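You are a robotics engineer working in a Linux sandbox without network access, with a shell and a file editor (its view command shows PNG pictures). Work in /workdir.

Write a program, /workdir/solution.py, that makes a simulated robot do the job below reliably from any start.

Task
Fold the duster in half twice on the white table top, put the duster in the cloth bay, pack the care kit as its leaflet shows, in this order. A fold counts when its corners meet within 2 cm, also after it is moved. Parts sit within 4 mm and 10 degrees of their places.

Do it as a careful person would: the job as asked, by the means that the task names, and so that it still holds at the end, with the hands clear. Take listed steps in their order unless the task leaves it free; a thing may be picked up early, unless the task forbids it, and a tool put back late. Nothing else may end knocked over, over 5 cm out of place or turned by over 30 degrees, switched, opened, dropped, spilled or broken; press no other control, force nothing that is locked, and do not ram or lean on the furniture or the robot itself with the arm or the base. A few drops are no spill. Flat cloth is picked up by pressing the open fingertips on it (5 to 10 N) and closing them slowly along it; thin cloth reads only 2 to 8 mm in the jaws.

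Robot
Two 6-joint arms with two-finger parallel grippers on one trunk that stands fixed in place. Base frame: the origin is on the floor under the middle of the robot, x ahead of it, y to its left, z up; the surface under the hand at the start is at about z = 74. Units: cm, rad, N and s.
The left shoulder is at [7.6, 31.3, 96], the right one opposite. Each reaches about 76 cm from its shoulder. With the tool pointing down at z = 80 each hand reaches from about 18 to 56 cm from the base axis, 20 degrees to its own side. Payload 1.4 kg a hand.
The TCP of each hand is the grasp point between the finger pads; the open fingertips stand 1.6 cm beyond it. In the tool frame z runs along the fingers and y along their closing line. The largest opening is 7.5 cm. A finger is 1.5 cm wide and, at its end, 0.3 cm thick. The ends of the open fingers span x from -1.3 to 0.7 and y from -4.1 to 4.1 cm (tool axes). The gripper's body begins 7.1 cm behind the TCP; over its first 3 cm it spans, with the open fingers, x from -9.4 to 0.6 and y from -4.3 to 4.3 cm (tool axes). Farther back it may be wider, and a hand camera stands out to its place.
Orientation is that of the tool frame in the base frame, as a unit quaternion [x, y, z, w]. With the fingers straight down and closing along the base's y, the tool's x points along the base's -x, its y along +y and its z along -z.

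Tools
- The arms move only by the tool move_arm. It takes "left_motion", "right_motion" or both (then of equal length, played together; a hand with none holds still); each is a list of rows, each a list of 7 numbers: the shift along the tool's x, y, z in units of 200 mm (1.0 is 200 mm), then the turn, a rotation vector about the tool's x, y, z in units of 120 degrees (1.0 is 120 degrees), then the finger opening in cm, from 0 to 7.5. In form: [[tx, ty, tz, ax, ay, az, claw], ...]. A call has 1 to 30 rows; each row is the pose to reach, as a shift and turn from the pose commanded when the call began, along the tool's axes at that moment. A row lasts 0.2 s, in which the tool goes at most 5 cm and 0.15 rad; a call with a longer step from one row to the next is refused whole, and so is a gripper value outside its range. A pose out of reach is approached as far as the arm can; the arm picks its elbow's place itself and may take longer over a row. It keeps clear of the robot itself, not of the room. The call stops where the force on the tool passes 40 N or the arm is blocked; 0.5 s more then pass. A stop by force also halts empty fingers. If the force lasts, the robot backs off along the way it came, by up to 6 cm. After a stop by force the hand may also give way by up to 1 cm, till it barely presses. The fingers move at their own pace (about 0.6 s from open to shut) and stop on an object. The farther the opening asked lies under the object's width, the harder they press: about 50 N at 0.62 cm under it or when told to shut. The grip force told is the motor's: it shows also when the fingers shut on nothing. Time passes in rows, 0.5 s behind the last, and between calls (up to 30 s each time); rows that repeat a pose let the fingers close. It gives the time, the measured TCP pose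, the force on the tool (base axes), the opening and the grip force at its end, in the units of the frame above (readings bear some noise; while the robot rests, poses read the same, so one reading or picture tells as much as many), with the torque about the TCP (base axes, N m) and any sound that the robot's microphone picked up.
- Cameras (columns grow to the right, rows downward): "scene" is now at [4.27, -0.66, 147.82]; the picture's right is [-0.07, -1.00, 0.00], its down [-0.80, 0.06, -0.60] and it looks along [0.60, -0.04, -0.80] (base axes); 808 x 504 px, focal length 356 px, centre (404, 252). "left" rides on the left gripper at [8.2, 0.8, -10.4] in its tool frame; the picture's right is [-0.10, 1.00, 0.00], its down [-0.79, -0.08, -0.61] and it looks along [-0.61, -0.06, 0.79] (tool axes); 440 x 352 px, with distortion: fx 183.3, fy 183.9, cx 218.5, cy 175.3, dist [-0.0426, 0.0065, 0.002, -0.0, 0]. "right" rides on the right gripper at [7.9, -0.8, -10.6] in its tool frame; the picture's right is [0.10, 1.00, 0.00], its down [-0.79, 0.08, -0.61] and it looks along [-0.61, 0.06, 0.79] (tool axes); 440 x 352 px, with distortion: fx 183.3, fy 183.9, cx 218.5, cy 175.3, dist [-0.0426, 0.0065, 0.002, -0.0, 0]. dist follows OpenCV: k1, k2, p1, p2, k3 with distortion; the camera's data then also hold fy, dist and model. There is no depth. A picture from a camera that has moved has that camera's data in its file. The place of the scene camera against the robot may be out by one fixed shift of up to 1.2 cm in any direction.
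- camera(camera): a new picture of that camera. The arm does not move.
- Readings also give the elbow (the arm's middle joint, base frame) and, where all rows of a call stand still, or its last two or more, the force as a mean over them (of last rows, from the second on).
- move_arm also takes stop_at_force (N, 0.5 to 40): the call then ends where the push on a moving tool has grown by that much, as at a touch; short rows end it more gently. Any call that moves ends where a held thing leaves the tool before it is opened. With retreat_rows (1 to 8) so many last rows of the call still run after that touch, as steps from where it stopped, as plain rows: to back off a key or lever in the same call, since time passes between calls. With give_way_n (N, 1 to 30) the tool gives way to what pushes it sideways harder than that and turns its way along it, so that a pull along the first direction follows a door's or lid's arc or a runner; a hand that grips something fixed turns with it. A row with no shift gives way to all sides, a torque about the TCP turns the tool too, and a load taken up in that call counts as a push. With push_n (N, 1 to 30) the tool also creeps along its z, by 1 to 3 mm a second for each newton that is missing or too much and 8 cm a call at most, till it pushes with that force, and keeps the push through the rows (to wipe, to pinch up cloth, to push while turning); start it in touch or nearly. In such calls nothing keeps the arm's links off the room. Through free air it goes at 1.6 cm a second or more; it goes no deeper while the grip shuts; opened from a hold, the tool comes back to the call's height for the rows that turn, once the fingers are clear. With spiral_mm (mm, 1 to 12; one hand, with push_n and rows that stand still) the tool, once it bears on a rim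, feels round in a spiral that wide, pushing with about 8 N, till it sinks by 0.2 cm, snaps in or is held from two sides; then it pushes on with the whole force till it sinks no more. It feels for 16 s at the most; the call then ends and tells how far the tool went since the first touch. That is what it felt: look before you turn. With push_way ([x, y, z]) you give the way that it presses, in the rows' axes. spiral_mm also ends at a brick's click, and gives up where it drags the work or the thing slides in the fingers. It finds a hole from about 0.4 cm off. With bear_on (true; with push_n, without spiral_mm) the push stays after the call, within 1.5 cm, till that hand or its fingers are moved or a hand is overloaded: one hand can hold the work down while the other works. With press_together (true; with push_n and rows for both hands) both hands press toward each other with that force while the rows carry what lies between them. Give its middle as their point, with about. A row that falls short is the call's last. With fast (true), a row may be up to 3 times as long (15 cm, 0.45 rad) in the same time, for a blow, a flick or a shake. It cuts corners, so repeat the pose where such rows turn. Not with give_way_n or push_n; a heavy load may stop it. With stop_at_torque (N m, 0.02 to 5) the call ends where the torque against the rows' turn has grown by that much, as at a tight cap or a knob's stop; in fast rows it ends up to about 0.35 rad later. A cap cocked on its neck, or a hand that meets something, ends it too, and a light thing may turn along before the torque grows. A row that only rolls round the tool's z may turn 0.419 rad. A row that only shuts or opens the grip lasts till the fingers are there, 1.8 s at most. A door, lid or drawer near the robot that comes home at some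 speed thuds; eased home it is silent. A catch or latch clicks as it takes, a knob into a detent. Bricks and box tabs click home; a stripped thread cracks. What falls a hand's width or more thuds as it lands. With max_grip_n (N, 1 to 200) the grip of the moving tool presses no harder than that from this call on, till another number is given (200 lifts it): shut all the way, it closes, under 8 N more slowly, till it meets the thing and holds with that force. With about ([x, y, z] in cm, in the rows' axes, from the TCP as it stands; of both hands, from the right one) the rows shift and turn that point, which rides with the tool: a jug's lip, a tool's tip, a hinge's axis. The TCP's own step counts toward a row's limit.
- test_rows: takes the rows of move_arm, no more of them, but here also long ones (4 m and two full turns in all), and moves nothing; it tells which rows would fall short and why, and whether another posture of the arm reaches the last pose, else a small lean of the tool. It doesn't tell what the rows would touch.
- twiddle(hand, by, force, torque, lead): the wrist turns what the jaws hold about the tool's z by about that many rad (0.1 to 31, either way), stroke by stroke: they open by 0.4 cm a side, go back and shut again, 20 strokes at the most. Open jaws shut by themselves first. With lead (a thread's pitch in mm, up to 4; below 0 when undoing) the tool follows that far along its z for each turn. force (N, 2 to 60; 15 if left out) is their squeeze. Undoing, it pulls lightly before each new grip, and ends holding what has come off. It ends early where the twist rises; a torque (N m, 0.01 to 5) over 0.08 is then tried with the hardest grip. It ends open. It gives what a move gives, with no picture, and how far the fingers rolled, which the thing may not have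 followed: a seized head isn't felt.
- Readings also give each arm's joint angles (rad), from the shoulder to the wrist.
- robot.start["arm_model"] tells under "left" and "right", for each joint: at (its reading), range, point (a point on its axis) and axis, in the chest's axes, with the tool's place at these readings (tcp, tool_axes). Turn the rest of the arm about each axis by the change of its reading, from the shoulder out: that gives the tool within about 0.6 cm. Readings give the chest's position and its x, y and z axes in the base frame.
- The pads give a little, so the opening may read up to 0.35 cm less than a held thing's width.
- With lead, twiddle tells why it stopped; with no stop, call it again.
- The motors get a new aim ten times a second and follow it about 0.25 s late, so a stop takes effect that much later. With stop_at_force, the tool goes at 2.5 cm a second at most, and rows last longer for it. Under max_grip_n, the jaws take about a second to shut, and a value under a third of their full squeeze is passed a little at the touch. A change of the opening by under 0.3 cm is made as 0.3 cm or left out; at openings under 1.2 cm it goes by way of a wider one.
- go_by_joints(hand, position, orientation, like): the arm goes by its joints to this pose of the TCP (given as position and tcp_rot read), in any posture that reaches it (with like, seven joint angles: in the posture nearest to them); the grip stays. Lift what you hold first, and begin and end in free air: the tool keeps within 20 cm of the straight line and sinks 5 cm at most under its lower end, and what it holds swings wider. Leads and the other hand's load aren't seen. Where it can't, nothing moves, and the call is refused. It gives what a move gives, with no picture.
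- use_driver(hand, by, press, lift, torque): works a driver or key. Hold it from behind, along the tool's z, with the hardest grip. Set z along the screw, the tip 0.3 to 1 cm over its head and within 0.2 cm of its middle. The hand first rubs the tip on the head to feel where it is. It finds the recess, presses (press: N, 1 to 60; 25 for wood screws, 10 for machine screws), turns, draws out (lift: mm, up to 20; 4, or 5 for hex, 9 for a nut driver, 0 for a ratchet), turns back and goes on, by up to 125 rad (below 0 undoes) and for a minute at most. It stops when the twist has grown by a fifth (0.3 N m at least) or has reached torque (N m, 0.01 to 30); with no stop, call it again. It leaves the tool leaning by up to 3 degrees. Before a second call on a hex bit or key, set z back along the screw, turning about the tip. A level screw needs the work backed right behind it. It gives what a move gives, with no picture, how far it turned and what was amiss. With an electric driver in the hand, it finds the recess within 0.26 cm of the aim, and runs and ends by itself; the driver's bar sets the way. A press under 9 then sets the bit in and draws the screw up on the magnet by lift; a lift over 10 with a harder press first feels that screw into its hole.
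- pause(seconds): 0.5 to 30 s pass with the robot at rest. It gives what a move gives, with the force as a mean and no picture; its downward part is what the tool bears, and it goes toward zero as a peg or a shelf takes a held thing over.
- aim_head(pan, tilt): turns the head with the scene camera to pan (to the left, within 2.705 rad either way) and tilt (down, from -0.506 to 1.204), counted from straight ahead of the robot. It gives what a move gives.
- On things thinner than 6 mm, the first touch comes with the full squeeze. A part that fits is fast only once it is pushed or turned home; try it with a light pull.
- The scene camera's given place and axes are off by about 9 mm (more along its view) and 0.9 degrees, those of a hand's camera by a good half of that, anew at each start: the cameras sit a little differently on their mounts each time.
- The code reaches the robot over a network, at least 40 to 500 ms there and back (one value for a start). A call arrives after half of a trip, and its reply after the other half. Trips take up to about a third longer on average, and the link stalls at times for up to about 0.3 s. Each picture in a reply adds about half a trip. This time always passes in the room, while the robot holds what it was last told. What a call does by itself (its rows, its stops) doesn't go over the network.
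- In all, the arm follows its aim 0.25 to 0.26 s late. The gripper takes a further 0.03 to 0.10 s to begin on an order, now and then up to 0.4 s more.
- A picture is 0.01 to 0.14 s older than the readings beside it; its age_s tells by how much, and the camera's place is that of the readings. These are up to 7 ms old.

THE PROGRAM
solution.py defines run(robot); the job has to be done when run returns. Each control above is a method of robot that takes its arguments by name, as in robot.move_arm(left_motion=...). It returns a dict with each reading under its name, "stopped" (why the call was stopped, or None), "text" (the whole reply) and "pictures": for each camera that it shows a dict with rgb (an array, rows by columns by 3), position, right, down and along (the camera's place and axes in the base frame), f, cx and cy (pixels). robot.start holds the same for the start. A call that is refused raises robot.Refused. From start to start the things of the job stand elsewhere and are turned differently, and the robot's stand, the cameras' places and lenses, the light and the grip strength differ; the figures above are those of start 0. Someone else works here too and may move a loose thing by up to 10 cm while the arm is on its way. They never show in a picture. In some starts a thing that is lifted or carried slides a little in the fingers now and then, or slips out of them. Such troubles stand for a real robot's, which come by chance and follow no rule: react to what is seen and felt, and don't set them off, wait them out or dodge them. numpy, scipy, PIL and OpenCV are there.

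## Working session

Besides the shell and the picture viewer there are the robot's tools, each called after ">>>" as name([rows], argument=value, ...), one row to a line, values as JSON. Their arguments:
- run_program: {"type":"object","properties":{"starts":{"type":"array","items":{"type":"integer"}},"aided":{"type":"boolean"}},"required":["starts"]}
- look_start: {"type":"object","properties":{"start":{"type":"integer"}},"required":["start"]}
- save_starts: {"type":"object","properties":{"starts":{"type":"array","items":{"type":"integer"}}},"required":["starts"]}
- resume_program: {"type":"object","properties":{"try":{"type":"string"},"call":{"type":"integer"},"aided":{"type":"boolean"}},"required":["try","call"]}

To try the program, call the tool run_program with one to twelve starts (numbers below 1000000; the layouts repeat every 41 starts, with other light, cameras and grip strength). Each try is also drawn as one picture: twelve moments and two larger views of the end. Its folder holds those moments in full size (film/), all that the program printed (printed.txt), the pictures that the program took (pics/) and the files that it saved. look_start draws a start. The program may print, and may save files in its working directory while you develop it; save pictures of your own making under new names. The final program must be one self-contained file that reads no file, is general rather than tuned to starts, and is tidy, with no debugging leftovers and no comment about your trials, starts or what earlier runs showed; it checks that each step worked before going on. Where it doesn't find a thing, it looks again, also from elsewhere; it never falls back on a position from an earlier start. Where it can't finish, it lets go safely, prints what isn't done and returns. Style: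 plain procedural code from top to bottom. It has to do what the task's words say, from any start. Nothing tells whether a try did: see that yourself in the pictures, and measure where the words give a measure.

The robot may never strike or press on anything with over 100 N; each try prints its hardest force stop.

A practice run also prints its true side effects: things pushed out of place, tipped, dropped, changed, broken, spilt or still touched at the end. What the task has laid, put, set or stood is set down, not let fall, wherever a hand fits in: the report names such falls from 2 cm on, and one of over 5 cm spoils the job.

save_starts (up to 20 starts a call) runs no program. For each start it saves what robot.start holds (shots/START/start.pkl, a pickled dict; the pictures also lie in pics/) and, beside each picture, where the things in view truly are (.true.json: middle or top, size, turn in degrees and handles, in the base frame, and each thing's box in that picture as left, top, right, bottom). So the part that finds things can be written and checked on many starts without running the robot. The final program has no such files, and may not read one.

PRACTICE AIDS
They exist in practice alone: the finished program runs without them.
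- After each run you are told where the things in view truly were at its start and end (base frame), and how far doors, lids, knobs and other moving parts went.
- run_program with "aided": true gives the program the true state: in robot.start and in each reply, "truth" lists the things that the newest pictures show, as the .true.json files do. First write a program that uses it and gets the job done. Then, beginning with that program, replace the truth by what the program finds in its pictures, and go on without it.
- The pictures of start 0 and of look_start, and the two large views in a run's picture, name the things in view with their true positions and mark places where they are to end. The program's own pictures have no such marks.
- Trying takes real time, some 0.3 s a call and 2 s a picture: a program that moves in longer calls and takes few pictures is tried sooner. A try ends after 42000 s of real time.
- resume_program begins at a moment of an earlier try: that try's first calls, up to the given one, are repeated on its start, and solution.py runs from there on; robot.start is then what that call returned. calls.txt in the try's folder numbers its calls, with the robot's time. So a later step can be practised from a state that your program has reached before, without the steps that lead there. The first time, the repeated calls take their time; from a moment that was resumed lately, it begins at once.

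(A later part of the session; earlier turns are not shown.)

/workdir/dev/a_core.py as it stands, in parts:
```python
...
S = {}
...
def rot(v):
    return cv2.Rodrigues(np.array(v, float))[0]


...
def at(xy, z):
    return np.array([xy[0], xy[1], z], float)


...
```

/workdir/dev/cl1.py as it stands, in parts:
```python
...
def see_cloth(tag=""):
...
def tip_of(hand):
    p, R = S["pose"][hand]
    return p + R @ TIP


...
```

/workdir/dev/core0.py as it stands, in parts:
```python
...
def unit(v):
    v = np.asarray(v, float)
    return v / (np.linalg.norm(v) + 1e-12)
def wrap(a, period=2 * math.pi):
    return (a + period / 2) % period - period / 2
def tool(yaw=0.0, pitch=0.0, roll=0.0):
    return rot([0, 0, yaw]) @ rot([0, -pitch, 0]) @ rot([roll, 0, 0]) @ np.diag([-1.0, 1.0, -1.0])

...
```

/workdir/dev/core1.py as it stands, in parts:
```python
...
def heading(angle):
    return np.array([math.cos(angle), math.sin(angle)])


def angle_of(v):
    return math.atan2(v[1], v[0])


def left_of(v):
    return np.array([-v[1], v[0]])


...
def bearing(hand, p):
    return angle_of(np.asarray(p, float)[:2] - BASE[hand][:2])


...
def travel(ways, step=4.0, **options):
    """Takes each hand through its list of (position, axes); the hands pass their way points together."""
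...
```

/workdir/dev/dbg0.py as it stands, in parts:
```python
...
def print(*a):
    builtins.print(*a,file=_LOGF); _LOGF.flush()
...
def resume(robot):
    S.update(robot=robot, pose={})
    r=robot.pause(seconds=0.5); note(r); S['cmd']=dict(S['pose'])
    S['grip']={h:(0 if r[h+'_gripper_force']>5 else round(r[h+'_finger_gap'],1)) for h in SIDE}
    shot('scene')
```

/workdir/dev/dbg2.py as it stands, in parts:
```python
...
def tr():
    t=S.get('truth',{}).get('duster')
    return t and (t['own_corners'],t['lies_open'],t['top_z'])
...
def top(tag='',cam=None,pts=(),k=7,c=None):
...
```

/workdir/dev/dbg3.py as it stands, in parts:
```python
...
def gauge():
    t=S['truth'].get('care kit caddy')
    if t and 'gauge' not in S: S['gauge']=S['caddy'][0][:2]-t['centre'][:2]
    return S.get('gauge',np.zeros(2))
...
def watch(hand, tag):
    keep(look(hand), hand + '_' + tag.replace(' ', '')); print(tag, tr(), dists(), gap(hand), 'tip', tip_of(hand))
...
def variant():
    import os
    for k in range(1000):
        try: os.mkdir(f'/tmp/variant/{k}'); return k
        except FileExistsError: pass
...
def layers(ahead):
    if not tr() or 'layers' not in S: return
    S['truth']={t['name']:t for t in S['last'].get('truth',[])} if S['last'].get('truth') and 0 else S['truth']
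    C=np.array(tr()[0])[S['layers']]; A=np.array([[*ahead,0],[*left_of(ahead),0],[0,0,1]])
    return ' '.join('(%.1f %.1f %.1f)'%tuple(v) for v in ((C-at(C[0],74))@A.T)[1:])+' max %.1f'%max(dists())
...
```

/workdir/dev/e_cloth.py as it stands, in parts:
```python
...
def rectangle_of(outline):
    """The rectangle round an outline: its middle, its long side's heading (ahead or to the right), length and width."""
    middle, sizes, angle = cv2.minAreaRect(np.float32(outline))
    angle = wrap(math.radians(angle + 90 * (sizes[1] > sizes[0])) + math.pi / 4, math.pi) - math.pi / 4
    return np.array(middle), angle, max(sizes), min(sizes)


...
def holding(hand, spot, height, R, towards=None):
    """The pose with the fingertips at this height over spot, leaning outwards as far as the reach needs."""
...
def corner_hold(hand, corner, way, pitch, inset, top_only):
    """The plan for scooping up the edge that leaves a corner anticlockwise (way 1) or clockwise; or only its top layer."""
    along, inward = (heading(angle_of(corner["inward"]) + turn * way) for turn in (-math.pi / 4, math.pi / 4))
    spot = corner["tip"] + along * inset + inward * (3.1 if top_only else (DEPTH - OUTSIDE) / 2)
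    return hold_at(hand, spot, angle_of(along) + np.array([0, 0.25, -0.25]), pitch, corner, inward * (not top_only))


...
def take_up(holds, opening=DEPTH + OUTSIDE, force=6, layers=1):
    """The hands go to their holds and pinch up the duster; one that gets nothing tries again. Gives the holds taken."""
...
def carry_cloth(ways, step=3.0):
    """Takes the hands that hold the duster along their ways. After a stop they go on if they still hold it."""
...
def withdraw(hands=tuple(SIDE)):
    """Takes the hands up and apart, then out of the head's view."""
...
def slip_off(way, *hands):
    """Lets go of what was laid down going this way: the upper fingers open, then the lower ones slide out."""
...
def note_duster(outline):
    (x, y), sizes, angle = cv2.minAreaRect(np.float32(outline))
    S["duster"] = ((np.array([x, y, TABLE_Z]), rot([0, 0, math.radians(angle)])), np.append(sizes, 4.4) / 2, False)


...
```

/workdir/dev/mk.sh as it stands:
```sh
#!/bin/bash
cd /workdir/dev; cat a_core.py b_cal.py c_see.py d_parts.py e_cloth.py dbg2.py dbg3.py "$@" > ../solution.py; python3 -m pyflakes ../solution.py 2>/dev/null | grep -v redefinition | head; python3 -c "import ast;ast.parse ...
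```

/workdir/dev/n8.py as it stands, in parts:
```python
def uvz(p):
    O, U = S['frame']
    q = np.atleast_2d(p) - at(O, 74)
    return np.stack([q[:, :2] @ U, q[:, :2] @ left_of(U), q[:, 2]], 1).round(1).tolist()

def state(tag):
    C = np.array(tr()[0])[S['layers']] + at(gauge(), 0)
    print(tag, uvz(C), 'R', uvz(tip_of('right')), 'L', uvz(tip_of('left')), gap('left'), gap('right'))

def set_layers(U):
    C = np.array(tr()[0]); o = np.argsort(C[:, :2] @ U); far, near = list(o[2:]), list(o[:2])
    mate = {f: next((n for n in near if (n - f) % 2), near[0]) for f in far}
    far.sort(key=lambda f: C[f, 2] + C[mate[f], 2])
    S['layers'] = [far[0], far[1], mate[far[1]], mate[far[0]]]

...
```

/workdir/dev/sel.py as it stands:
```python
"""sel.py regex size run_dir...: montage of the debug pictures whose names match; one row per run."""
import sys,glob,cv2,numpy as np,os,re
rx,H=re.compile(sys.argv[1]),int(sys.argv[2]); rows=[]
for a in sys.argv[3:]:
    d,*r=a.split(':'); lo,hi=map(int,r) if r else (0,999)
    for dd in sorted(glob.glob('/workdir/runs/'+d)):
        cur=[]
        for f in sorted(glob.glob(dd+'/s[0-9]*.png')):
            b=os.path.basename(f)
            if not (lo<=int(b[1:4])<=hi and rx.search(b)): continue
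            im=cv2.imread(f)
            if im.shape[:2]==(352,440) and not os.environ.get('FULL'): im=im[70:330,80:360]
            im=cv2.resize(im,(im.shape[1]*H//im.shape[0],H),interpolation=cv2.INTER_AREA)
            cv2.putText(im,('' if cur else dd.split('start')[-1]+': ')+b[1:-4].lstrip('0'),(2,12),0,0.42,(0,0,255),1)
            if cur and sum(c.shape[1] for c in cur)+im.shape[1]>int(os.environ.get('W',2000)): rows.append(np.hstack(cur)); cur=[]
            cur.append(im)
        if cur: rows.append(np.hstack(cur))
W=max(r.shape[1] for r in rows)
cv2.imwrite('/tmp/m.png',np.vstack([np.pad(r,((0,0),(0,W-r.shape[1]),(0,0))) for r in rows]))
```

View /tmp/m.png

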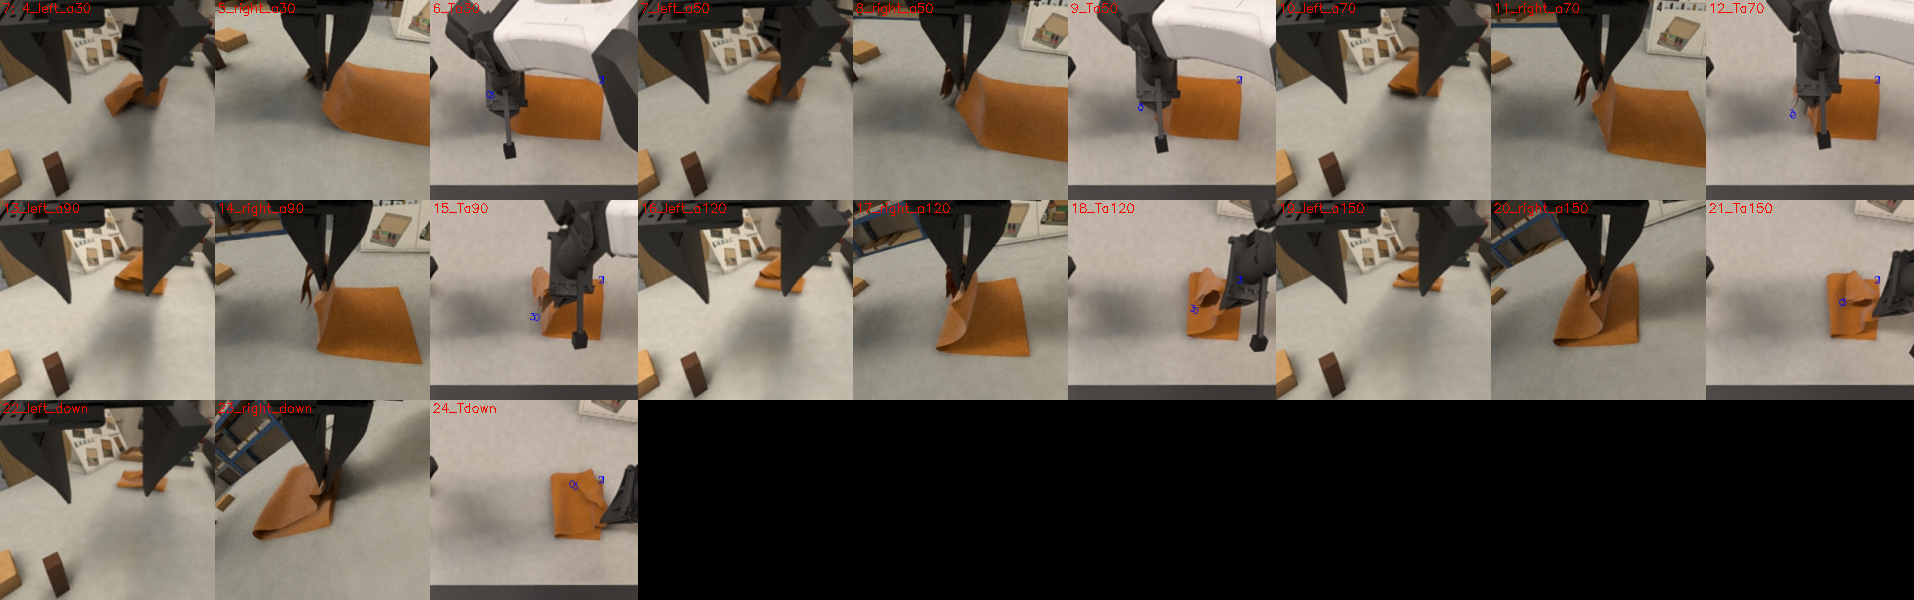

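```bash
cd /workdir/dev; cat zz.py | head -20; python3 zz.py 102 'right_(got|a|down)' 110 90 350 300 2 4
```

```text
"""zz.py run regex [x0 y0 x1 y1 k cols]: zoomed crops of hand pictures"""
import sys,glob,cv2,numpy as np,os,re
a=sys.argv; x0,y0,x1,y1,k,cols=[int(v) for v in a[3:9]] if len(a)>3 else (140,150,300,290,3,4)
ims=[]
for d in a[1].split(','):
  for f in sorted(glob.glob('/workdir/runs/'+d+'*/s[0-9]*.png')):
    b=os.path.basename(f)
    if re.search(a[2],b):
        im=cv2.imread(f)
        if im.shape[:2]!=(352,440): continue
        im=cv2.resize(im[y0:y1,x0:x1],None,fx=k,fy=k,interpolation=cv2.INTER_CUBIC)
        im=np.uint8(255*(im/255.)**0.7)
        cv2.putText(im,f.split('/')[-2].replace('_start','/')+' '+b[1:-4].lstrip('0'),(2,14),0,0.5,(0,0,255),1); ims.append(im)
ims+=[ims[0]*0]*(-len(ims)%cols)
cv2.imwrite('/tmp/m.png',np.vstack([np.hstack(ims[i:i+cols]) for i in range(0,len(ims),cols)]))
```

View /tmp/m.png

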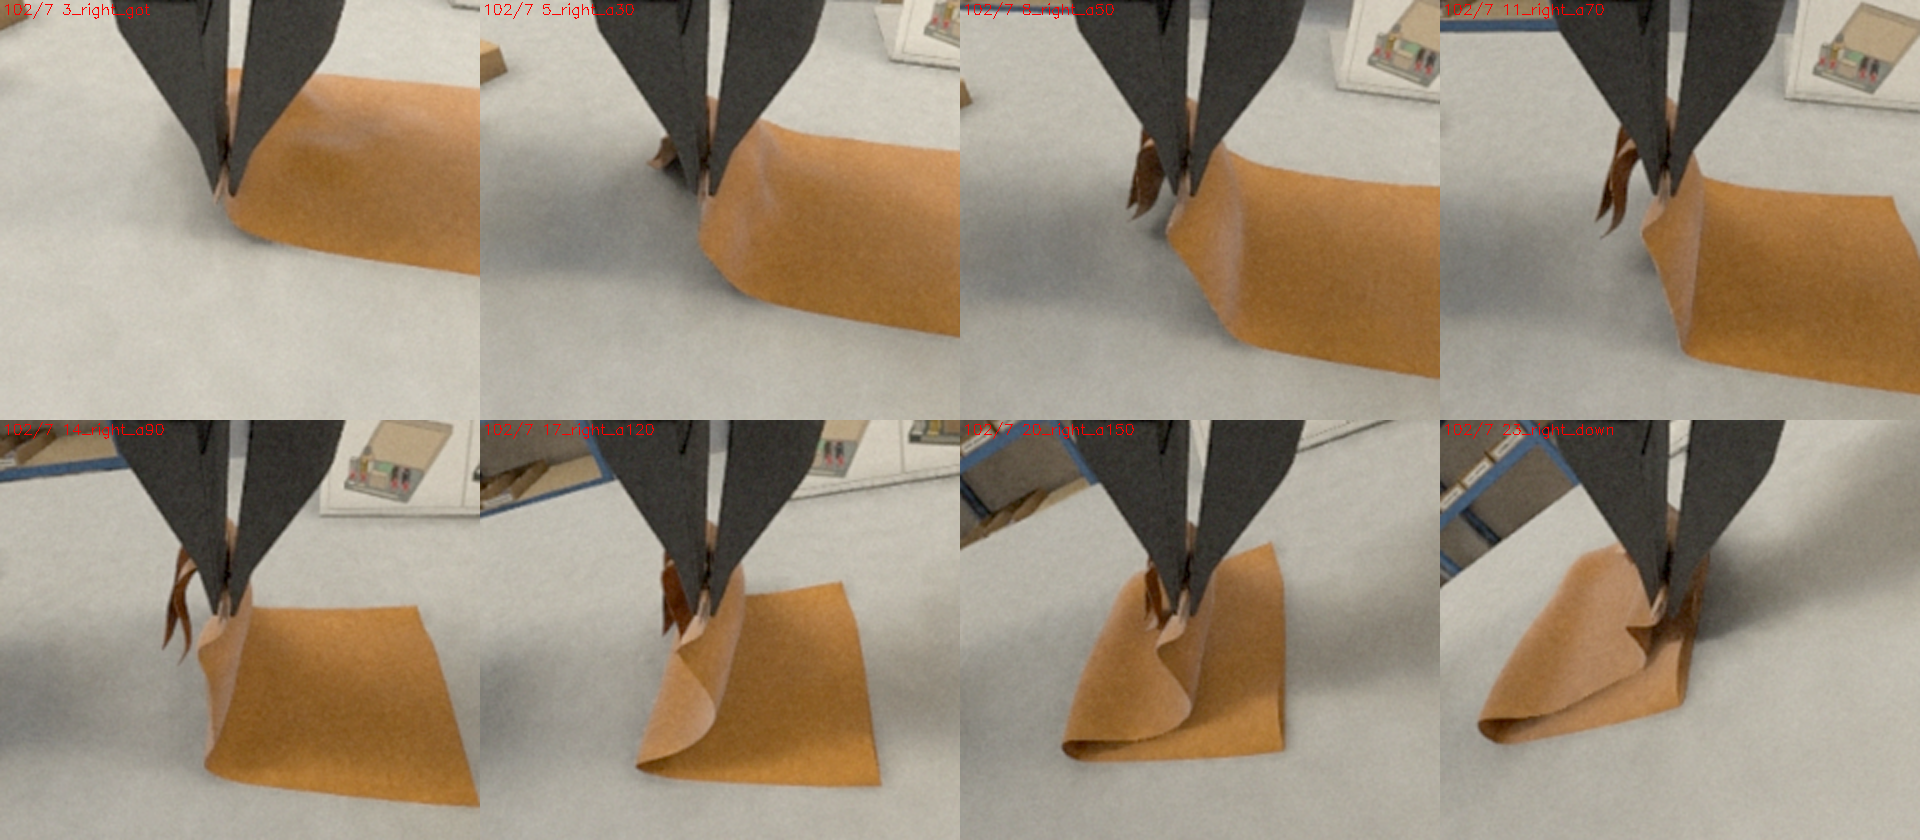

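```bash
cd /workdir/dev; sed -n '1,/^def run/p' n8.py | head -n -1 > u0.py
cat >> u0.py <<'EOF'
def truly(i):
    return np.array(tr()[0])[S['layers'][i]][:2] + gauge()

def skim(hand, a, b, height=0.6, opening=0.0, tilt=0.55):
    way = unit(b - a)
    yaw = bearing(hand, b) + wrap(angle_of(way) + math.pi / 2 - bearing(hand, b), math.pi)
    R = rot(at(left_of(way) * tilt, 0)) @ tool(yaw, 0.0)
    S['grip'][hand] = opening
    travel({hand: [holding(hand, a, 5.0, R)]})
    travel({hand: [holding(hand, a, height + 0.8, R)] * 3}, 1.5)
    lag = np.clip(S['aim'][hand][0][2] - S['pose'][hand][0][2], -1, 1)
    travel({hand: [holding(hand, a + 1.5 * way, height + lag, R), holding(hand, (a + b) / 2, height + lag, R)]}, 0.8)
    print('   skim', uvz(tip_of(hand)), lag, S['last'][hand + '_ft_force'])
    travel({hand: [holding(hand, b, height + lag, R)]}, 0.8)
    print('   skim', uvz(tip_of(hand)), S['last'][hand + '_ft_force'])
    travel({hand: [holding(hand, b, 4.0, R)]}, 2.0)

EOF
cat > n9.py <<'EOF'
def run(robot):
    v = variant(); print('variant', v)
    resume(robot, '082_start7', 'half34'); S['share'] = 0
    outline = see_cloth('loop'); note_duster(outline)
    middle, angle, length, width = rectangle_of(outline)
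    U = heading(angle); V = left_of(U); O = middle - V * width / 2
    S['frame'] = (O, U); set_layers(U); print(O, U); state('START')
    K = {'tip': O - U * length / 2, 'inward': unit(U + V)}
    inset = [4.5, 7.2, 1.2][v % 3]
    hold = corner_hold('right', K, -1, 0.15, inset, False)
    hold = take_up({'right': hold}, layers=2)['right']
    watch('right', 'got'); state('GOT')
    U = unit(truly(0) - truly(3)); V = left_of(U); O = truly(0) - 14.4 * U - 14.4 * V; S['frame'] = (O, U); state('GOT')
    def go(u, v_, z, trail, yaw=0.0):
        R = rot([0, 0, yaw]) @ rot(at(V * trail, 0)) @ tool(angle_of(V), 0.15)
        carry_cloth({'right': [holding('right', O + U * u + V * v_, z, R)]}, 1.2)
    if v % 3 < 2:
        stations = [(-8, inset, 4.5, 0), (-3, inset, 6, 0.2), (3, inset, 6, 0.5), (8, inset, 4, 0.7)]
    else:
        stations = [(-10, 3.5, 4, 0, 0.3), (-6, 8, 4.5, 0.0, 0.7), (-1, 11, 4, 0.3, 0.8), (5, 10, 3.5, 0.6, 0.6), (9.5, 6.5, 3, 0.7, 0.3)]
    for k, s in enumerate(stations):
        go(*s); watch('right', 'a%d' % k); state('A%d' % k)
    O = truly(0) - 14.4 * U - 14.4 * V
    go(11.8, inset, 1.3, 0.75); go(11.8, inset, 1.3, 0.75)
    watch('right', 'down'); top('down'); state('DOWN')
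    slip_off(U, 'right')
    watch('right', 'released'); top('released'); state('RELEASED'); print('R', layers(U))
    skim('right', O + 3 * U + 4 * V, O + 16 * U + 16 * V)
    watch('right', 'skim'); print('S', layers(U))
    skim('right', O + 4 * U + 12.5 * V, O + 17 * U + 12.5 * V)
    watch('right', 'skim'); print('S', layers(U))
    withdraw(); top('end'); print('END', layers(U))
EOF
./mk.sh u0.py n9.py; rm -rf /tmp/variant; mkdir -p /tmp/variant
cat > r.sh <<'EOF'
#!/bin/bash
# r.sh n regex height : logs + montage of the newest n runs
cd /workdir/runs; rs=$(ls | tail -$1)
for r in $rs; do echo == $r; grep -E "^ *[0-9.]+ +[A-Z]{1,}[0-9]* |pinch|  skim" $r/log.txt | cut -c8- | tr -d '[],' | cut -c1-170; tail -5 $r/printed.txt; done; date
cd ../dev; W=1950 python3 sel.py "$2" $3 $rs
EOF
chmod +x r.sh
```

```text
(no output)
```

>>> resume_program(try="082_start7", call=421, aided=true)

```text
start 7: the program ran to its end; ended at 544 s after 43 calls; force stops 0; side effects: none; picture: runs/103_start7/film.png
truly, at the start (base frame, cm): duster middle [38.2, -7.2, 76.0], its own corners [[35.4, -12.6, 74.1], [43.7, -16.1, 74.1], [33.9, -11.5, 77.5], [33.6, 4.1, 74.1]], 21% lying open; white table top top [46.0, -7.0, 74.0], turned -90.0 degrees; cloth bay top [39.5, -39.5, 74.4], turned -90.0 degrees; worktop oil bottle middle [22.2, 23.3, 79.6], turned 63.0 degrees; green beeswax tin middle [23.9, 35.4, 76.3], turned 66.0 degrees; touch up pot middle [40.4, 30.3, 76.9], turned -177.0 degrees; cork block middle [49.1, 24.3, 77.7], turned 154.0 degrees; brown filler stick middle [41.5, 24.4, 77.0], turned 149.0 degrees; white filler stick middle [53.2, 8.3, 77.0], turned -5.0 degrees; black filler stick middle [36.1, 15.5, 77.0], turned 90.0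 degrees; yellow filler stick middle [22.9, 12.4, 77.0], turned -117.0 degrees; care kit caddy middle [33.1, -39.5, 75.7], turned -90.0 degrees; care kit leaflet middle [66.0, -35.8, 87.3], turned -98.0 degrees
truly, at the end (base frame, cm): duster middle [46.6, -27.7, 74.3], its own corners [[53.2, -34.0, 74.4], [53.0, -34.6, 74.3], [52.9, -34.1, 74.3], [52.3, -35.7, 74.1]], 27% lying open; white table top top [46.0, -7.0, 74.0], turned -90.0 degrees; cloth bay top [42.8, -47.4, 74.4], turned -93.0 degrees; worktop oil bottle middle [35.8, 39.2, 79.6], turned 126.0 degrees; green beeswax tin middle [23.9, 35.4, 76.3], turned 66.0 degrees; touch up pot middle [40.4, 30.3, 76.9], turned -177.0 degrees; cork block middle [51.1, 28.6, 75.3], turned 156.0 degrees; brown filler stick middle [41.5, 24.4, 77.0], turned 149.0 degrees; white filler stick middle [45.7, 37.2, 77.0], turned -79.0 degrees; black filler stick middle [27.8, 45.4, 77.0], turned 126.0 degrees; yellow filler stick middle [31.9, 27.1, 77.0], turned -95.0 degrees; care kit caddy middle [36.4, -47.1, 75.7], turned -93.0 degrees; folded shorts middle [31.0, 73.8, 76.4], turned -89.0 degrees; folded shorts middle [30.4, 72.9, 74.8], turned -91.0 degrees
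```

>>> resume_program(try="082_start7", call=421, aided=true)

```text
start 7: the program ran to its end; ended at 541 s after 41 calls; force stops 0; side effects: none; picture: runs/104_start7/film.png
truly, at the start (base frame, cm): duster middle [38.2, -7.2, 76.0], its own corners [[35.4, -12.6, 74.1], [43.7, -16.1, 74.1], [33.9, -11.5, 77.5], [33.6, 4.1, 74.1]], 21% lying open; white table top top [46.0, -7.0, 74.0], turned -90.0 degrees; cloth bay top [39.5, -39.5, 74.4], turned -90.0 degrees; worktop oil bottle middle [22.2, 23.3, 79.6], turned 63.0 degrees; green beeswax tin middle [23.9, 35.4, 76.3], turned 66.0 degrees; touch up pot middle [40.4, 30.3, 76.9], turned -177.0 degrees; cork block middle [49.1, 24.3, 77.7], turned 154.0 degrees; brown filler stick middle [41.5, 24.4, 77.0], turned 149.0 degrees; white filler stick middle [53.2, 8.3, 77.0], turned -5.0 degrees; black filler stick middle [36.1, 15.5, 77.0], turned 90.0 degrees; yellow filler stick middle [22.9, 12.4, 77.0], turned -117.0 degrees; care kit caddy middle [33.1, -39.5, 75.7], turned -90.0 degrees; care kit leaflet middle [66.0, -35.8, 87.3], turned -98.0 degrees
truly, at the end (base frame, cm): duster middle [51.0, -21.5, 74.7], its own corners [[54.6, -9.2, 74.1], [57.9, -21.7, 75.3], [59.1, -20.2, 76.6], [58.4, -20.9, 77.3]], 31% lying open; white table top top [46.0, -7.0, 74.0], turned -90.0 degrees; cloth bay top [42.8, -47.4, 74.4], turned -93.0 degrees; worktop oil bottle middle [35.8, 39.2, 79.6], turned 126.0 degrees; green beeswax tin middle [23.9, 35.4, 76.3], turned 66.0 degrees; touch up pot middle [40.4, 30.3, 76.9], turned -177.0 degrees; cork block middle [51.1, 28.6, 75.3], turned 156.0 degrees; brown filler stick middle [41.5, 24.4, 77.0], turned 149.0 degrees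; white filler stick middle [45.7, 37.2, 77.0], turned -79.0 degrees; black filler stick middle [27.8, 45.4, 77.0], turned 126.0 degrees; yellow filler stick middle [31.9, 27.1, 77.0], turned -95.0 degrees; care kit caddy middle [36.4, -47.1, 75.7], turned -93.0 degrees; folded shorts middle [31.0, 73.8, 76.4], turned -89.0 degrees; folded shorts middle [30.4, 72.9, 74.8], turned -91.0 degrees
```

>>> resume_program(try="082_start7", call=421, aided=true)

```text
start 7: the program ran to its end; ended at 552 s after 46 calls; force stops 0; side effects: none; picture: runs/105_start7/film.png
truly, at the start (base frame, cm): duster middle [38.2, -7.2, 76.0], its own corners [[35.4, -12.6, 74.1], [43.7, -16.1, 74.1], [33.9, -11.5, 77.5], [33.6, 4.1, 74.1]], 21% lying open; white table top top [46.0, -7.0, 74.0], turned -90.0 degrees; cloth bay top [39.5, -39.5, 74.4], turned -90.0 degrees; worktop oil bottle middle [22.2, 23.3, 79.6], turned 63.0 degrees; green beeswax tin middle [23.9, 35.4, 76.3], turned 66.0 degrees; touch up pot middle [40.4, 30.3, 76.9], turned -177.0 degrees; cork block middle [49.1, 24.3, 77.7], turned 154.0 degrees; brown filler stick middle [41.5, 24.4, 77.0], turned 149.0 degrees; white filler stick middle [53.2, 8.3, 77.0], turned -5.0 degrees; black filler stick middle [36.1, 15.5, 77.0], turned 90.0 degrees; yellow filler stick middle [22.9, 12.4, 77.0], turned -117.0 degrees; care kit caddy middle [33.1, -39.5, 75.7], turned -90.0 degrees; care kit leaflet middle [66.0, -35.8, 87.3], turned -98.0 degrees
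truly, at the end (base frame, cm): duster middle [48.0, -28.0, 74.4], its own corners [[55.8, -32.3, 75.3], [55.5, -33.4, 74.4], [55.3, -33.0, 74.4], [52.0, -32.9, 74.3]], 26% lying open; white table top top [46.0, -7.0, 74.0], turned -90.0 degrees; cloth bay top [42.8, -47.4, 74.4], turned -93.0 degrees; worktop oil bottle middle [35.8, 39.2, 79.6], turned 126.0 degrees; green beeswax tin middle [23.9, 35.4, 76.3], turned 66.0 degrees; touch up pot middle [40.4, 30.3, 76.9], turned -177.0 degrees; cork block middle [51.1, 28.6, 75.3], turned 156.0 degrees; brown filler stick middle [41.5, 24.4, 77.0], turned 149.0 degrees; white filler stick middle [45.7, 37.2, 77.0], turned -79.0 degrees; black filler stick middle [27.8, 45.4, 77.0], turned 126.0 degrees; yellow filler stick middle [31.9, 27.1, 77.0], turned -95.0 degrees; care kit caddy middle [36.4, -47.1, 75.7], turned -93.0 degrees; folded shorts middle [31.0, 73.8, 76.4], turned -89.0 degrees; folded shorts middle [30.4, 72.9, 74.8], turned -91.0 degrees
```

```bash
/workdir/dev/r.sh 3 'got|_a[0-9]|down|released|end' 170
```

```text
== 103_start7
START 14.0 14.4 0.8 14.3 14.4 0.8 -14.9 14.6 0.5 -14.6 14.8 0.5 R 45.0 -9.2 24.2 L -59.7 -7.7 24.4 7.46 7.49
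   pinch right 35.22  6.33 down -0.54 -0.95  0.21 got 0.54 0.6  0.16 gap 0.17 59.6 (0 array(9.7 1. ))
GOT 11.7 13.8 0.7 12.1 13.8 0.8 -17.1 13.6 0.6 -16.4 13.5 2.1 R -14.0 4.9 1.5 L -59.7 -7.7 24.4 7.46 0.17
GOT 14.4 14.4 0.7 14.8 14.4 0.8 -14.4 14.5 0.6 -13.7 14.4 2.1 R -11.4 5.7 1.5 L -57.3 -6.3 24.4 7.46 0.17
A0 14.1 14.4 0.7 14.6 14.5 0.8 -14.0 12.3 1.1 -12.1 9.9 2.8 R -8.3 4.6 4.9 L -57.3 -6.3 24.4 7.46 0.17
A1 14.2 14.4 0.7 14.6 14.5 0.8 -10.9 10.4 1.3 -7.7 7.9 5.9 R -3.2 4.7 6.4 L -57.3 -6.3 24.4 7.46 0.17
A2 14.1 14.5 0.7 14.6 14.5 0.8 -5.4 10.3 1.8 -1.8 8.1 7.4 R 2.8 4.7 6.3 L -57.3 -6.3 24.4 7.46 0.17
A3 14.2 14.5 0.7 14.6 14.5 0.8 -1.1 10.7 3.0 3.8 9.6 7.4 R 7.7 5.0 4.5 L -57.3 -6.3 24.4 7.46 0.17
DOWN 14.2 14.5 0.7 14.7 14.5 0.8 2.9 11.3 3.0 9.1 8.9 6.6 R 11.2 4.8 1.7 L -57.3 -6.3 24.4 7.46 0.17
RELEASED 14.2 14.6 0.3 14.8 14.7 0.3 14.1 14.2 0.4 15.9 13.9 0.1 R 15.7 4.5 5.5 L -57.4 -6.3 24.4 7.46 2.01
R (0.6 0.1 0.3) (-0.1 -0.4 0.4) (1.7 -0.7 0.1) max 1.8
   skim 8.7 10.3 0.5 -0.7843570843097893 -3.0 -1.3 0.9
   skim 15.1 16.3 0.6 -5.8 -0.4 0.7
S (0.6 -0.1 0.3) (0.0 0.3 0.4) (1.4 -1.2 0.1) max 2.1
   skim 9.7 13.0 0.4 -0.7043981493260532 0.3 0.3 1.1
   skim 16.2 12.8 0.5 -1.0 -0.9 0.6
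S (0.5 0.1 0.3) (-0.1 0.3 0.4) (1.6 -0.6 0.1) max 1.9
END (0.5 0.1 0.3) (-0.1 0.3 0.4) (1.6 -0.6 0.1) max 1.9
== 104_start7
START 14.0 14.4 0.8 14.3 14.4 0.8 -14.9 14.6 0.5 -14.6 14.8 0.5 R 45.0 -9.2 24.2 L -59.7 -7.7 24.4 7.46 7.49
   pinch right 38.03  6.15 down  0.12 -0.14  0.14 got  0.06 -0.2   0.16 gap 0.2 46.1 (0 array(8.2 2.9))
GOT 11.7 13.7 0.6 12.4 13.5 0.9 -16.5 14.9 0.6 -15.1 9.9 0.2 R -12.1 6.3 1.2 L -59.7 -7.7 24.4 7.46 0.2
GOT 14.4 14.4 0.6 15.1 14.1 0.9 -13.3 19.6 0.6 -12.6 14.4 0.2 R -10.3 10.4 1.2 L -59.4 3.3 24.4 7.46 0.2
A0 14.2 14.5 0.6 15.1 14.2 0.9 -13.3 19.7 0.7 -11.1 10.9 3.7 R -8.2 7.4 4.8 L -59.4 3.3 24.4 7.46 0.2
A1 14.2 14.5 0.6 15.1 14.2 0.9 -12.6 19.9 1.6 -4.7 12.2 4.3 R -3.2 7.3 6.3 L -59.4 3.3 24.4 7.46 0.2
A2 14.2 14.5 0.6 15.1 14.2 0.8 -4.3 21.2 0.1 0.5 12.2 5.2 R 2.7 7.3 6.2 L -59.4 3.3 24.4 7.46 0.2
A3 14.3 14.5 0.6 15.1 14.2 0.8 0.9 21.9 0.1 5.3 12.3 4.3 R 7.8 7.6 4.4 L -59.4 3.3 24.4 7.46 0.2
DOWN 14.3 14.5 0.5 15.1 14.2 0.8 3.3 22.5 0.1 8.6 11.8 1.9 R 11.3 7.4 1.5 L -59.4 3.4 24.4 7.46 0.2
RELEASED 14.2 14.5 0.5 15.1 14.2 0.8 3.5 22.5 0.1 13.9 13.3 1.9 R 15.8 7.2 5.4 L -59.4 3.4 24.4 7.46 2.05
R (0.9 -0.3 0.8) (-10.8 8.0 0.1) (-0.3 -1.3 1.9) max 14.3
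   skim 8.8 10.1 0.5 -0.7351014699101768 -0.8 0.0 0.5
   skim 15.3 16.2 0.5 0.5 1.1 -1.1
S (0.7 -0.3 1.3) (-13.2 2.6 0.1) (0.5 -0.4 2.4) max 14.3
   skim 10.1 12.9 0.5 -0.5659724775352686 -1.6 1.1 1.4
   skim 16.4 12.7 0.4 -1.0 1.3 -0.1
S (1.3 -1.4 1.3) (-11.6 -2.7 0.1) (0.6 -0.8 3.3) max 13.0
END (1.3 -1.4 1.3) (-11.6 -2.7 0.1) (0.6 -0.8 3.3) max 13.0
== 105_start7
START 14.0 14.4 0.8 14.3 14.4 0.8 -14.9 14.6 0.5 -14.6 14.8 0.5 R 45.0 -9.2 24.2 L -59.7 -7.7 24.4 7.46 7.49
   pinch right 32.04  6.31 down -0.38 -0.81  0.15 got 0.26 0.45 0.13 gap 0.26 60.0 (0 array(13.1  1.1))
GOT 12.2 12.8 0.7 12.6 12.9 0.8 -16.7 14.4 0.4 -16.4 14.1 0.4 R -14.0 1.5 1.9 L -59.8 -7.7 24.4 7.46 0.26
GOT 14.4 14.4 0.7 14.8 14.5 0.8 -14.5 14.7 0.4 -14.2 14.4 0.4 R -11.3 1.9 1.9 L -56.6 -9.4 24.4 7.46 0.26
A0 14.0 14.1 0.7 14.4 14.2 0.8 -14.8 14.5 0.4 -14.4 14.3 0.4 R -10.3 3.7 4.3 L -56.6 -9.3 24.4 7.46 0.26
A1 14.0 14.1 0.7 14.4 14.1 0.8 -14.3 15.4 1.2 -13.9 15.6 0.8 R -6.4 8.1 4.8 L -56.6 -9.4 24.4 7.46 0.26
A2 14.0 14.1 0.7 14.4 14.1 0.8 -11.7 16.9 4.1 -11.8 16.7 3.5 R -1.4 11.3 4.6 L -56.6 -9.4 24.4 7.46 0.26
A3 14.0 14.1 0.7 14.4 14.1 0.8 -4.0 19.9 4.8 1.5 16.1 0.3 R 4.6 10.4 3.8 L -56.6 -9.3 24.4 7.46 0.26
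A4 14.0 14.1 0.7 14.4 14.1 0.8 1.6 17.5 4.4 6.4 14.7 0.1 R 9.0 6.8 3.1 L -56.6 -9.4 24.4 7.46 0.26
DOWN 14.1 13.9 0.7 14.5 14.0 0.7 6.2 13.5 3.6 10.4 10.9 0.2 R 10.8 1.3 1.4 L -56.6 -9.4 24.5 7.46 0.26
RELEASED 14.1 14.0 0.4 14.6 14.1 0.4 13.5 14.6 1.2 13.3 10.8 0.3 R 15.6 0.9 5.4 L -56.6 -9.4 24.5 7.46 2.05
R (0.5 0.1 0.4) (-0.6 0.6 1.2) (-0.8 -3.2 0.3) max 3.9
   skim 8.2 9.8 0.5 -0.7889014489958583 -1.8 -0.2 -0.1
   skim 14.8 15.8 0.5 -4.0 0.0 0.5
S (0.5 0.0 0.4) (-0.4 0.7 1.3) (-1.4 -3.0 0.3) max 4.0
   skim 9.3 12.6 0.2 -0.7156247208838238 0.7 0.4 -0.1
   skim 15.9 12.3 0.2 -1.0 0.7 0.6
S (0.4 0.2 0.4) (-0.7 0.5 1.3) (-0.0 -3.3 0.3) max 4.0
END (0.4 0.2 0.4) (-0.7 0.5 1.3) (-0.0 -3.3 0.3) max 4.0
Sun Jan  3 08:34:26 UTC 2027
```

View /tmp/m.png

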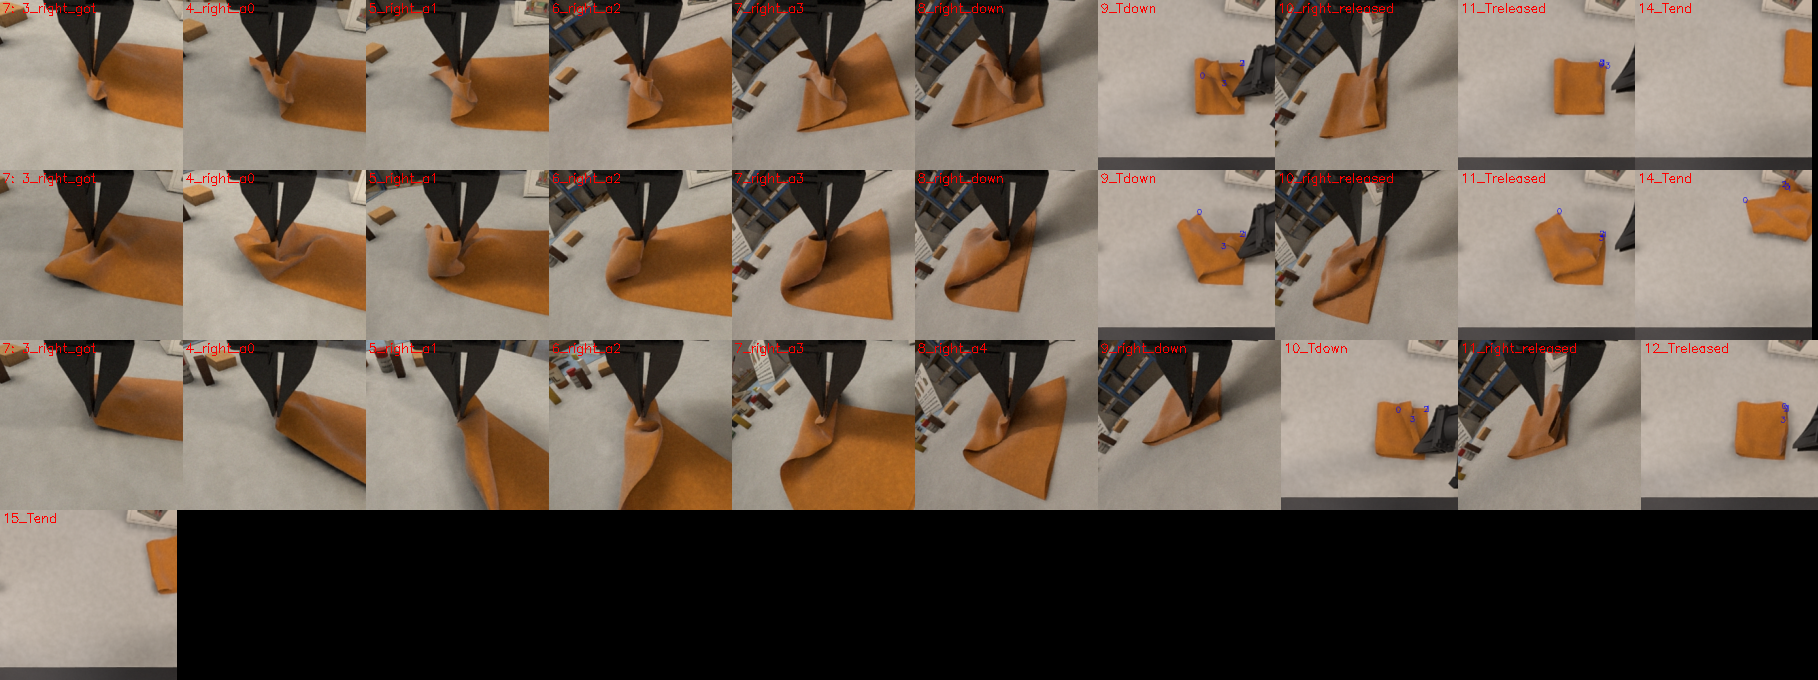

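```bash
cd /workdir/dev
cat > n9.py <<'EOF'
def run(robot):
    v = variant(); print('variant', v)
    resume(robot, '082_start7', 'half34'); S['share'] = 0
    outline = see_cloth('loop'); note_duster(outline)
    middle, angle, length, width = rectangle_of(outline)
    U = heading(angle); V = left_of(U); O = middle - V * width / 2
    S['frame'] = (O, U); set_layers(U); print(O, U)
    K = {'tip': O - U * length / 2, 'inward': unit(U + V)}
    inset, high = [(1.5, 6), (3.0, 6), (3.0, 4.2), (2.2, 8.5)][v % 4]
    hold = corner_hold('right', K, -1, 0.15, inset, False)
    hold = take_up({'right': hold}, layers=2)['right']
    watch('right', 'got'); state('GOT')
    U = unit(truly(0) - truly(3)); V = left_of(U); O = truly(0) - 14.4 * U - 14.4 * V; S['frame'] = (O, U); state('GOT')
    def go(u, v_, z, trail, yaw=0.0):
        R = rot([0, 0, yaw]) @ rot(at(V * trail, 0)) @ tool(angle_of(V), 0.15)
        carry_cloth({'right': [holding('right', O + U * u + V * v_, z, R)]}, 1.2)
    stations = [(-8, inset, 0.75 * high, 0), (-3, inset, high, 0.2), (3, inset, high, 0.5), (8, inset, 0.67 * high, 0.7)]
    for k, s in enumerate(stations):
        go(*s)
        if k % 2: watch('right', 'a%d' % k); state('A%d' % k)
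    O = truly(0) - 14.4 * U - 14.4 * V
    go(11.6, inset, 1.3, 0.75); go(11.6, inset, 1.3, 0.75)
    watch('right', 'down'); top('down'); state('DOWN')
    slip_off(U, 'right')
    watch('right', 'released'); print('R', layers(U))
    withdraw(); top('end'); print('END', layers(U))
EOF
./mk.sh u0.py n9.py; rm -rf /tmp/variant; mkdir -p /tmp/variant
```

```text
(no output)
```

>>> resume_program(try="082_start7", call=421, aided=true)

```text
start 7: the program ran to its end; ended at 523 s after 29 calls; force stops 0; side effects: none; picture: runs/106_start7/film.png
truly, at the start (base frame, cm): duster middle [38.2, -7.2, 76.0], its own corners [[35.4, -12.6, 74.1], [43.7, -16.1, 74.1], [33.9, -11.5, 77.5], [33.6, 4.1, 74.1]], 21% lying open; white table top top [46.0, -7.0, 74.0], turned -90.0 degrees; cloth bay top [39.5, -39.5, 74.4], turned -90.0 degrees; worktop oil bottle middle [22.2, 23.3, 79.6], turned 63.0 degrees; green beeswax tin middle [23.9, 35.4, 76.3], turned 66.0 degrees; touch up pot middle [40.4, 30.3, 76.9], turned -177.0 degrees; cork block middle [49.1, 24.3, 77.7], turned 154.0 degrees; brown filler stick middle [41.5, 24.4, 77.0], turned 149.0 degrees; white filler stick middle [53.2, 8.3, 77.0], turned -5.0 degrees; black filler stick middle [36.1, 15.5, 77.0], turned 90.0 degrees; yellow filler stick middle [22.9, 12.4, 77.0], turned -117.0 degrees; care kit caddy middle [33.1, -39.5, 75.7], turned -90.0 degrees; care kit leaflet middle [66.0, -35.8, 87.3], turned -98.0 degrees
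truly, at the end (base frame, cm): duster middle [37.4, -12.0, 74.5], its own corners [[41.5, -8.8, 74.7], [43.8, -19.7, 74.8], [43.8, -19.2, 74.7], [40.9, -9.1, 75.3]], 26% lying open; white table top top [46.0, -7.0, 74.0], turned -90.0 degrees; cloth bay top [42.8, -47.4, 74.4], turned -93.0 degrees; worktop oil bottle middle [35.8, 39.2, 79.6], turned 126.0 degrees; green beeswax tin middle [23.9, 35.4, 76.3], turned 66.0 degrees; touch up pot middle [40.4, 30.3, 76.9], turned -177.0 degrees; cork block middle [51.1, 28.6, 75.3], turned 156.0 degrees; brown filler stick middle [41.5, 24.4, 77.0], turned 149.0 degrees; white filler stick middle [45.7, 37.2, 77.0], turned -79.0 degrees; black filler stick middle [27.8, 45.4, 77.0], turned 126.0 degrees; yellow filler stick middle [31.9, 27.1, 77.0], turned -95.0 degrees; care kit caddy middle [36.4, -47.1, 75.7], turned -93.0 degrees; folded shorts middle [31.0, 73.8, 76.4], turned -89.0 degrees; folded shorts middle [30.4, 72.9, 74.8], turned -91.0 degrees
```

>>> resume_program(try="082_start7", call=421, aided=true)

```text
start 7: the program ran to its end; ended at 524 s after 29 calls; force stops 0; side effects: none; picture: runs/107_start7/film.png
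truly, at the start (base frame, cm): duster middle [38.2, -7.2, 76.0], its own corners [[35.4, -12.6, 74.1], [43.7, -16.1, 74.1], [33.9, -11.5, 77.5], [33.6, 4.1, 74.1]], 21% lying open; white table top top [46.0, -7.0, 74.0], turned -90.0 degrees; cloth bay top [39.5, -39.5, 74.4], turned -90.0 degrees; worktop oil bottle middle [22.2, 23.3, 79.6], turned 63.0 degrees; green beeswax tin middle [23.9, 35.4, 76.3], turned 66.0 degrees; touch up pot middle [40.4, 30.3, 76.9], turned -177.0 degrees; cork block middle [49.1, 24.3, 77.7], turned 154.0 degrees; brown filler stick middle [41.5, 24.4, 77.0], turned 149.0 degrees; white filler stick middle [53.2, 8.3, 77.0], turned -5.0 degrees; black filler stick middle [36.1, 15.5, 77.0], turned 90.0 degrees; yellow filler stick middle [22.9, 12.4, 77.0], turned -117.0 degrees; care kit caddy middle [33.1, -39.5, 75.7], turned -90.0 degrees; care kit leaflet middle [66.0, -35.8, 87.3], turned -98.0 degrees
truly, at the end (base frame, cm): duster middle [37.7, -12.0, 74.4], its own corners [[44.0, -17.1, 74.6], [44.8, -18.8, 74.4], [44.8, -18.3, 74.4], [45.2, -18.3, 74.6]], 26% lying open; white table top top [46.0, -7.0, 74.0], turned -90.0 degrees; cloth bay top [42.8, -47.4, 74.4], turned -93.0 degrees; worktop oil bottle middle [35.8, 39.2, 79.6], turned 126.0 degrees; green beeswax tin middle [23.9, 35.4, 76.3], turned 66.0 degrees; touch up pot middle [40.4, 30.3, 76.9], turned -177.0 degrees; cork block middle [51.1, 28.6, 75.3], turned 156.0 degrees; brown filler stick middle [41.5, 24.4, 77.0], turned 149.0 degrees; white filler stick middle [45.7, 37.2, 77.0], turned -79.0 degrees; black filler stick middle [27.8, 45.4, 77.0], turned 126.0 degrees; yellow filler stick middle [31.9, 27.1, 77.0], turned -95.0 degrees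; care kit caddy middle [36.4, -47.1, 75.7], turned -93.0 degrees; folded shorts middle [31.0, 73.8, 76.4], turned -89.0 degrees; folded shorts middle [30.4, 72.9, 74.8], turned -91.0 degrees
```

>>> resume_program(try="082_start7", call=421, aided=true)

```text
start 7: the program ran to its end; ended at 523 s after 28 calls; force stops 0; side effects: none; picture: runs/108_start7/film.png
truly, at the start (base frame, cm): duster middle [38.2, -7.2, 76.0], its own corners [[35.4, -12.6, 74.1], [43.7, -16.1, 74.1], [33.9, -11.5, 77.5], [33.6, 4.1, 74.1]], 21% lying open; white table top top [46.0, -7.0, 74.0], turned -90.0 degrees; cloth bay top [39.5, -39.5, 74.4], turned -90.0 degrees; worktop oil bottle middle [22.2, 23.3, 79.6], turned 63.0 degrees; green beeswax tin middle [23.9, 35.4, 76.3], turned 66.0 degrees; touch up pot middle [40.4, 30.3, 76.9], turned -177.0 degrees; cork block middle [49.1, 24.3, 77.7], turned 154.0 degrees; brown filler stick middle [41.5, 24.4, 77.0], turned 149.0 degrees; white filler stick middle [53.2, 8.3, 77.0], turned -5.0 degrees; black filler stick middle [36.1, 15.5, 77.0], turned 90.0 degrees; yellow filler stick middle [22.9, 12.4, 77.0], turned -117.0 degrees; care kit caddy middle [33.1, -39.5, 75.7], turned -90.0 degrees; care kit leaflet middle [66.0, -35.8, 87.3], turned -98.0 degrees
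truly, at the end (base frame, cm): duster middle [37.8, -12.5, 74.3], its own corners [[45.2, -14.5, 74.7], [46.2, -19.2, 74.7], [46.0, -18.7, 74.6], [45.9, -16.4, 74.5]], 29% lying open; white table top top [46.0, -7.0, 74.0], turned -90.0 degrees; cloth bay top [42.8, -47.4, 74.4], turned -93.0 degrees; worktop oil bottle middle [35.8, 39.2, 79.6], turned 126.0 degrees; green beeswax tin middle [23.9, 35.4, 76.3], turned 66.0 degrees; touch up pot middle [40.4, 30.3, 76.9], turned -177.0 degrees; cork block middle [51.1, 28.6, 75.3], turned 156.0 degrees; brown filler stick middle [41.5, 24.4, 77.0], turned 149.0 degrees; white filler stick middle [45.7, 37.2, 77.0], turned -79.0 degrees; black filler stick middle [27.8, 45.4, 77.0], turned 126.0 degrees; yellow filler stick middle [31.9, 27.1, 77.0], turned -95.0 degrees; care kit caddy middle [36.4, -47.1, 75.7], turned -93.0 degrees; folded shorts middle [31.0, 73.8, 76.4], turned -89.0 degrees; folded shorts middle [30.4, 72.9, 74.8], turned -91.0 degrees
```

>>> resume_program(try="082_start7", call=421, aided=true)

```text
start 7: the program ran to its end; ended at 523 s after 29 calls; force stops 0; side effects: none; picture: runs/109_start7/film.png
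truly, at the start (base frame, cm): duster middle [38.2, -7.2, 76.0], its own corners [[35.4, -12.6, 74.1], [43.7, -16.1, 74.1], [33.9, -11.5, 77.5], [33.6, 4.1, 74.1]], 21% lying open; white table top top [46.0, -7.0, 74.0], turned -90.0 degrees; cloth bay top [39.5, -39.5, 74.4], turned -90.0 degrees; worktop oil bottle middle [22.2, 23.3, 79.6], turned 63.0 degrees; green beeswax tin middle [23.9, 35.4, 76.3], turned 66.0 degrees; touch up pot middle [40.4, 30.3, 76.9], turned -177.0 degrees; cork block middle [49.1, 24.3, 77.7], turned 154.0 degrees; brown filler stick middle [41.5, 24.4, 77.0], turned 149.0 degrees; white filler stick middle [53.2, 8.3, 77.0], turned -5.0 degrees; black filler stick middle [36.1, 15.5, 77.0], turned 90.0 degrees; yellow filler stick middle [22.9, 12.4, 77.0], turned -117.0 degrees; care kit caddy middle [33.1, -39.5, 75.7], turned -90.0 degrees; care kit leaflet middle [66.0, -35.8, 87.3], turned -98.0 degrees
truly, at the end (base frame, cm): duster middle [37.4, -11.8, 74.4], its own corners [[43.4, -17.4, 74.6], [44.4, -18.8, 74.5], [44.3, -18.3, 74.5], [44.3, -18.9, 74.5]], 26% lying open; white table top top [46.0, -7.0, 74.0], turned -90.0 degrees; cloth bay top [42.8, -47.4, 74.4], turned -93.0 degrees; worktop oil bottle middle [35.8, 39.2, 79.6], turned 126.0 degrees; green beeswax tin middle [23.9, 35.4, 76.3], turned 66.0 degrees; touch up pot middle [40.4, 30.3, 76.9], turned -177.0 degrees; cork block middle [51.1, 28.6, 75.3], turned 156.0 degrees; brown filler stick middle [41.5, 24.4, 77.0], turned 149.0 degrees; white filler stick middle [45.7, 37.2, 77.0], turned -79.0 degrees; black filler stick middle [27.8, 45.4, 77.0], turned 126.0 degrees; yellow filler stick middle [31.9, 27.1, 77.0], turned -95.0 degrees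; care kit caddy middle [36.4, -47.1, 75.7], turned -93.0 degrees; folded shorts middle [31.0, 73.8, 76.4], turned -89.0 degrees; folded shorts middle [30.4, 72.9, 74.8], turned -91.0 degrees
```

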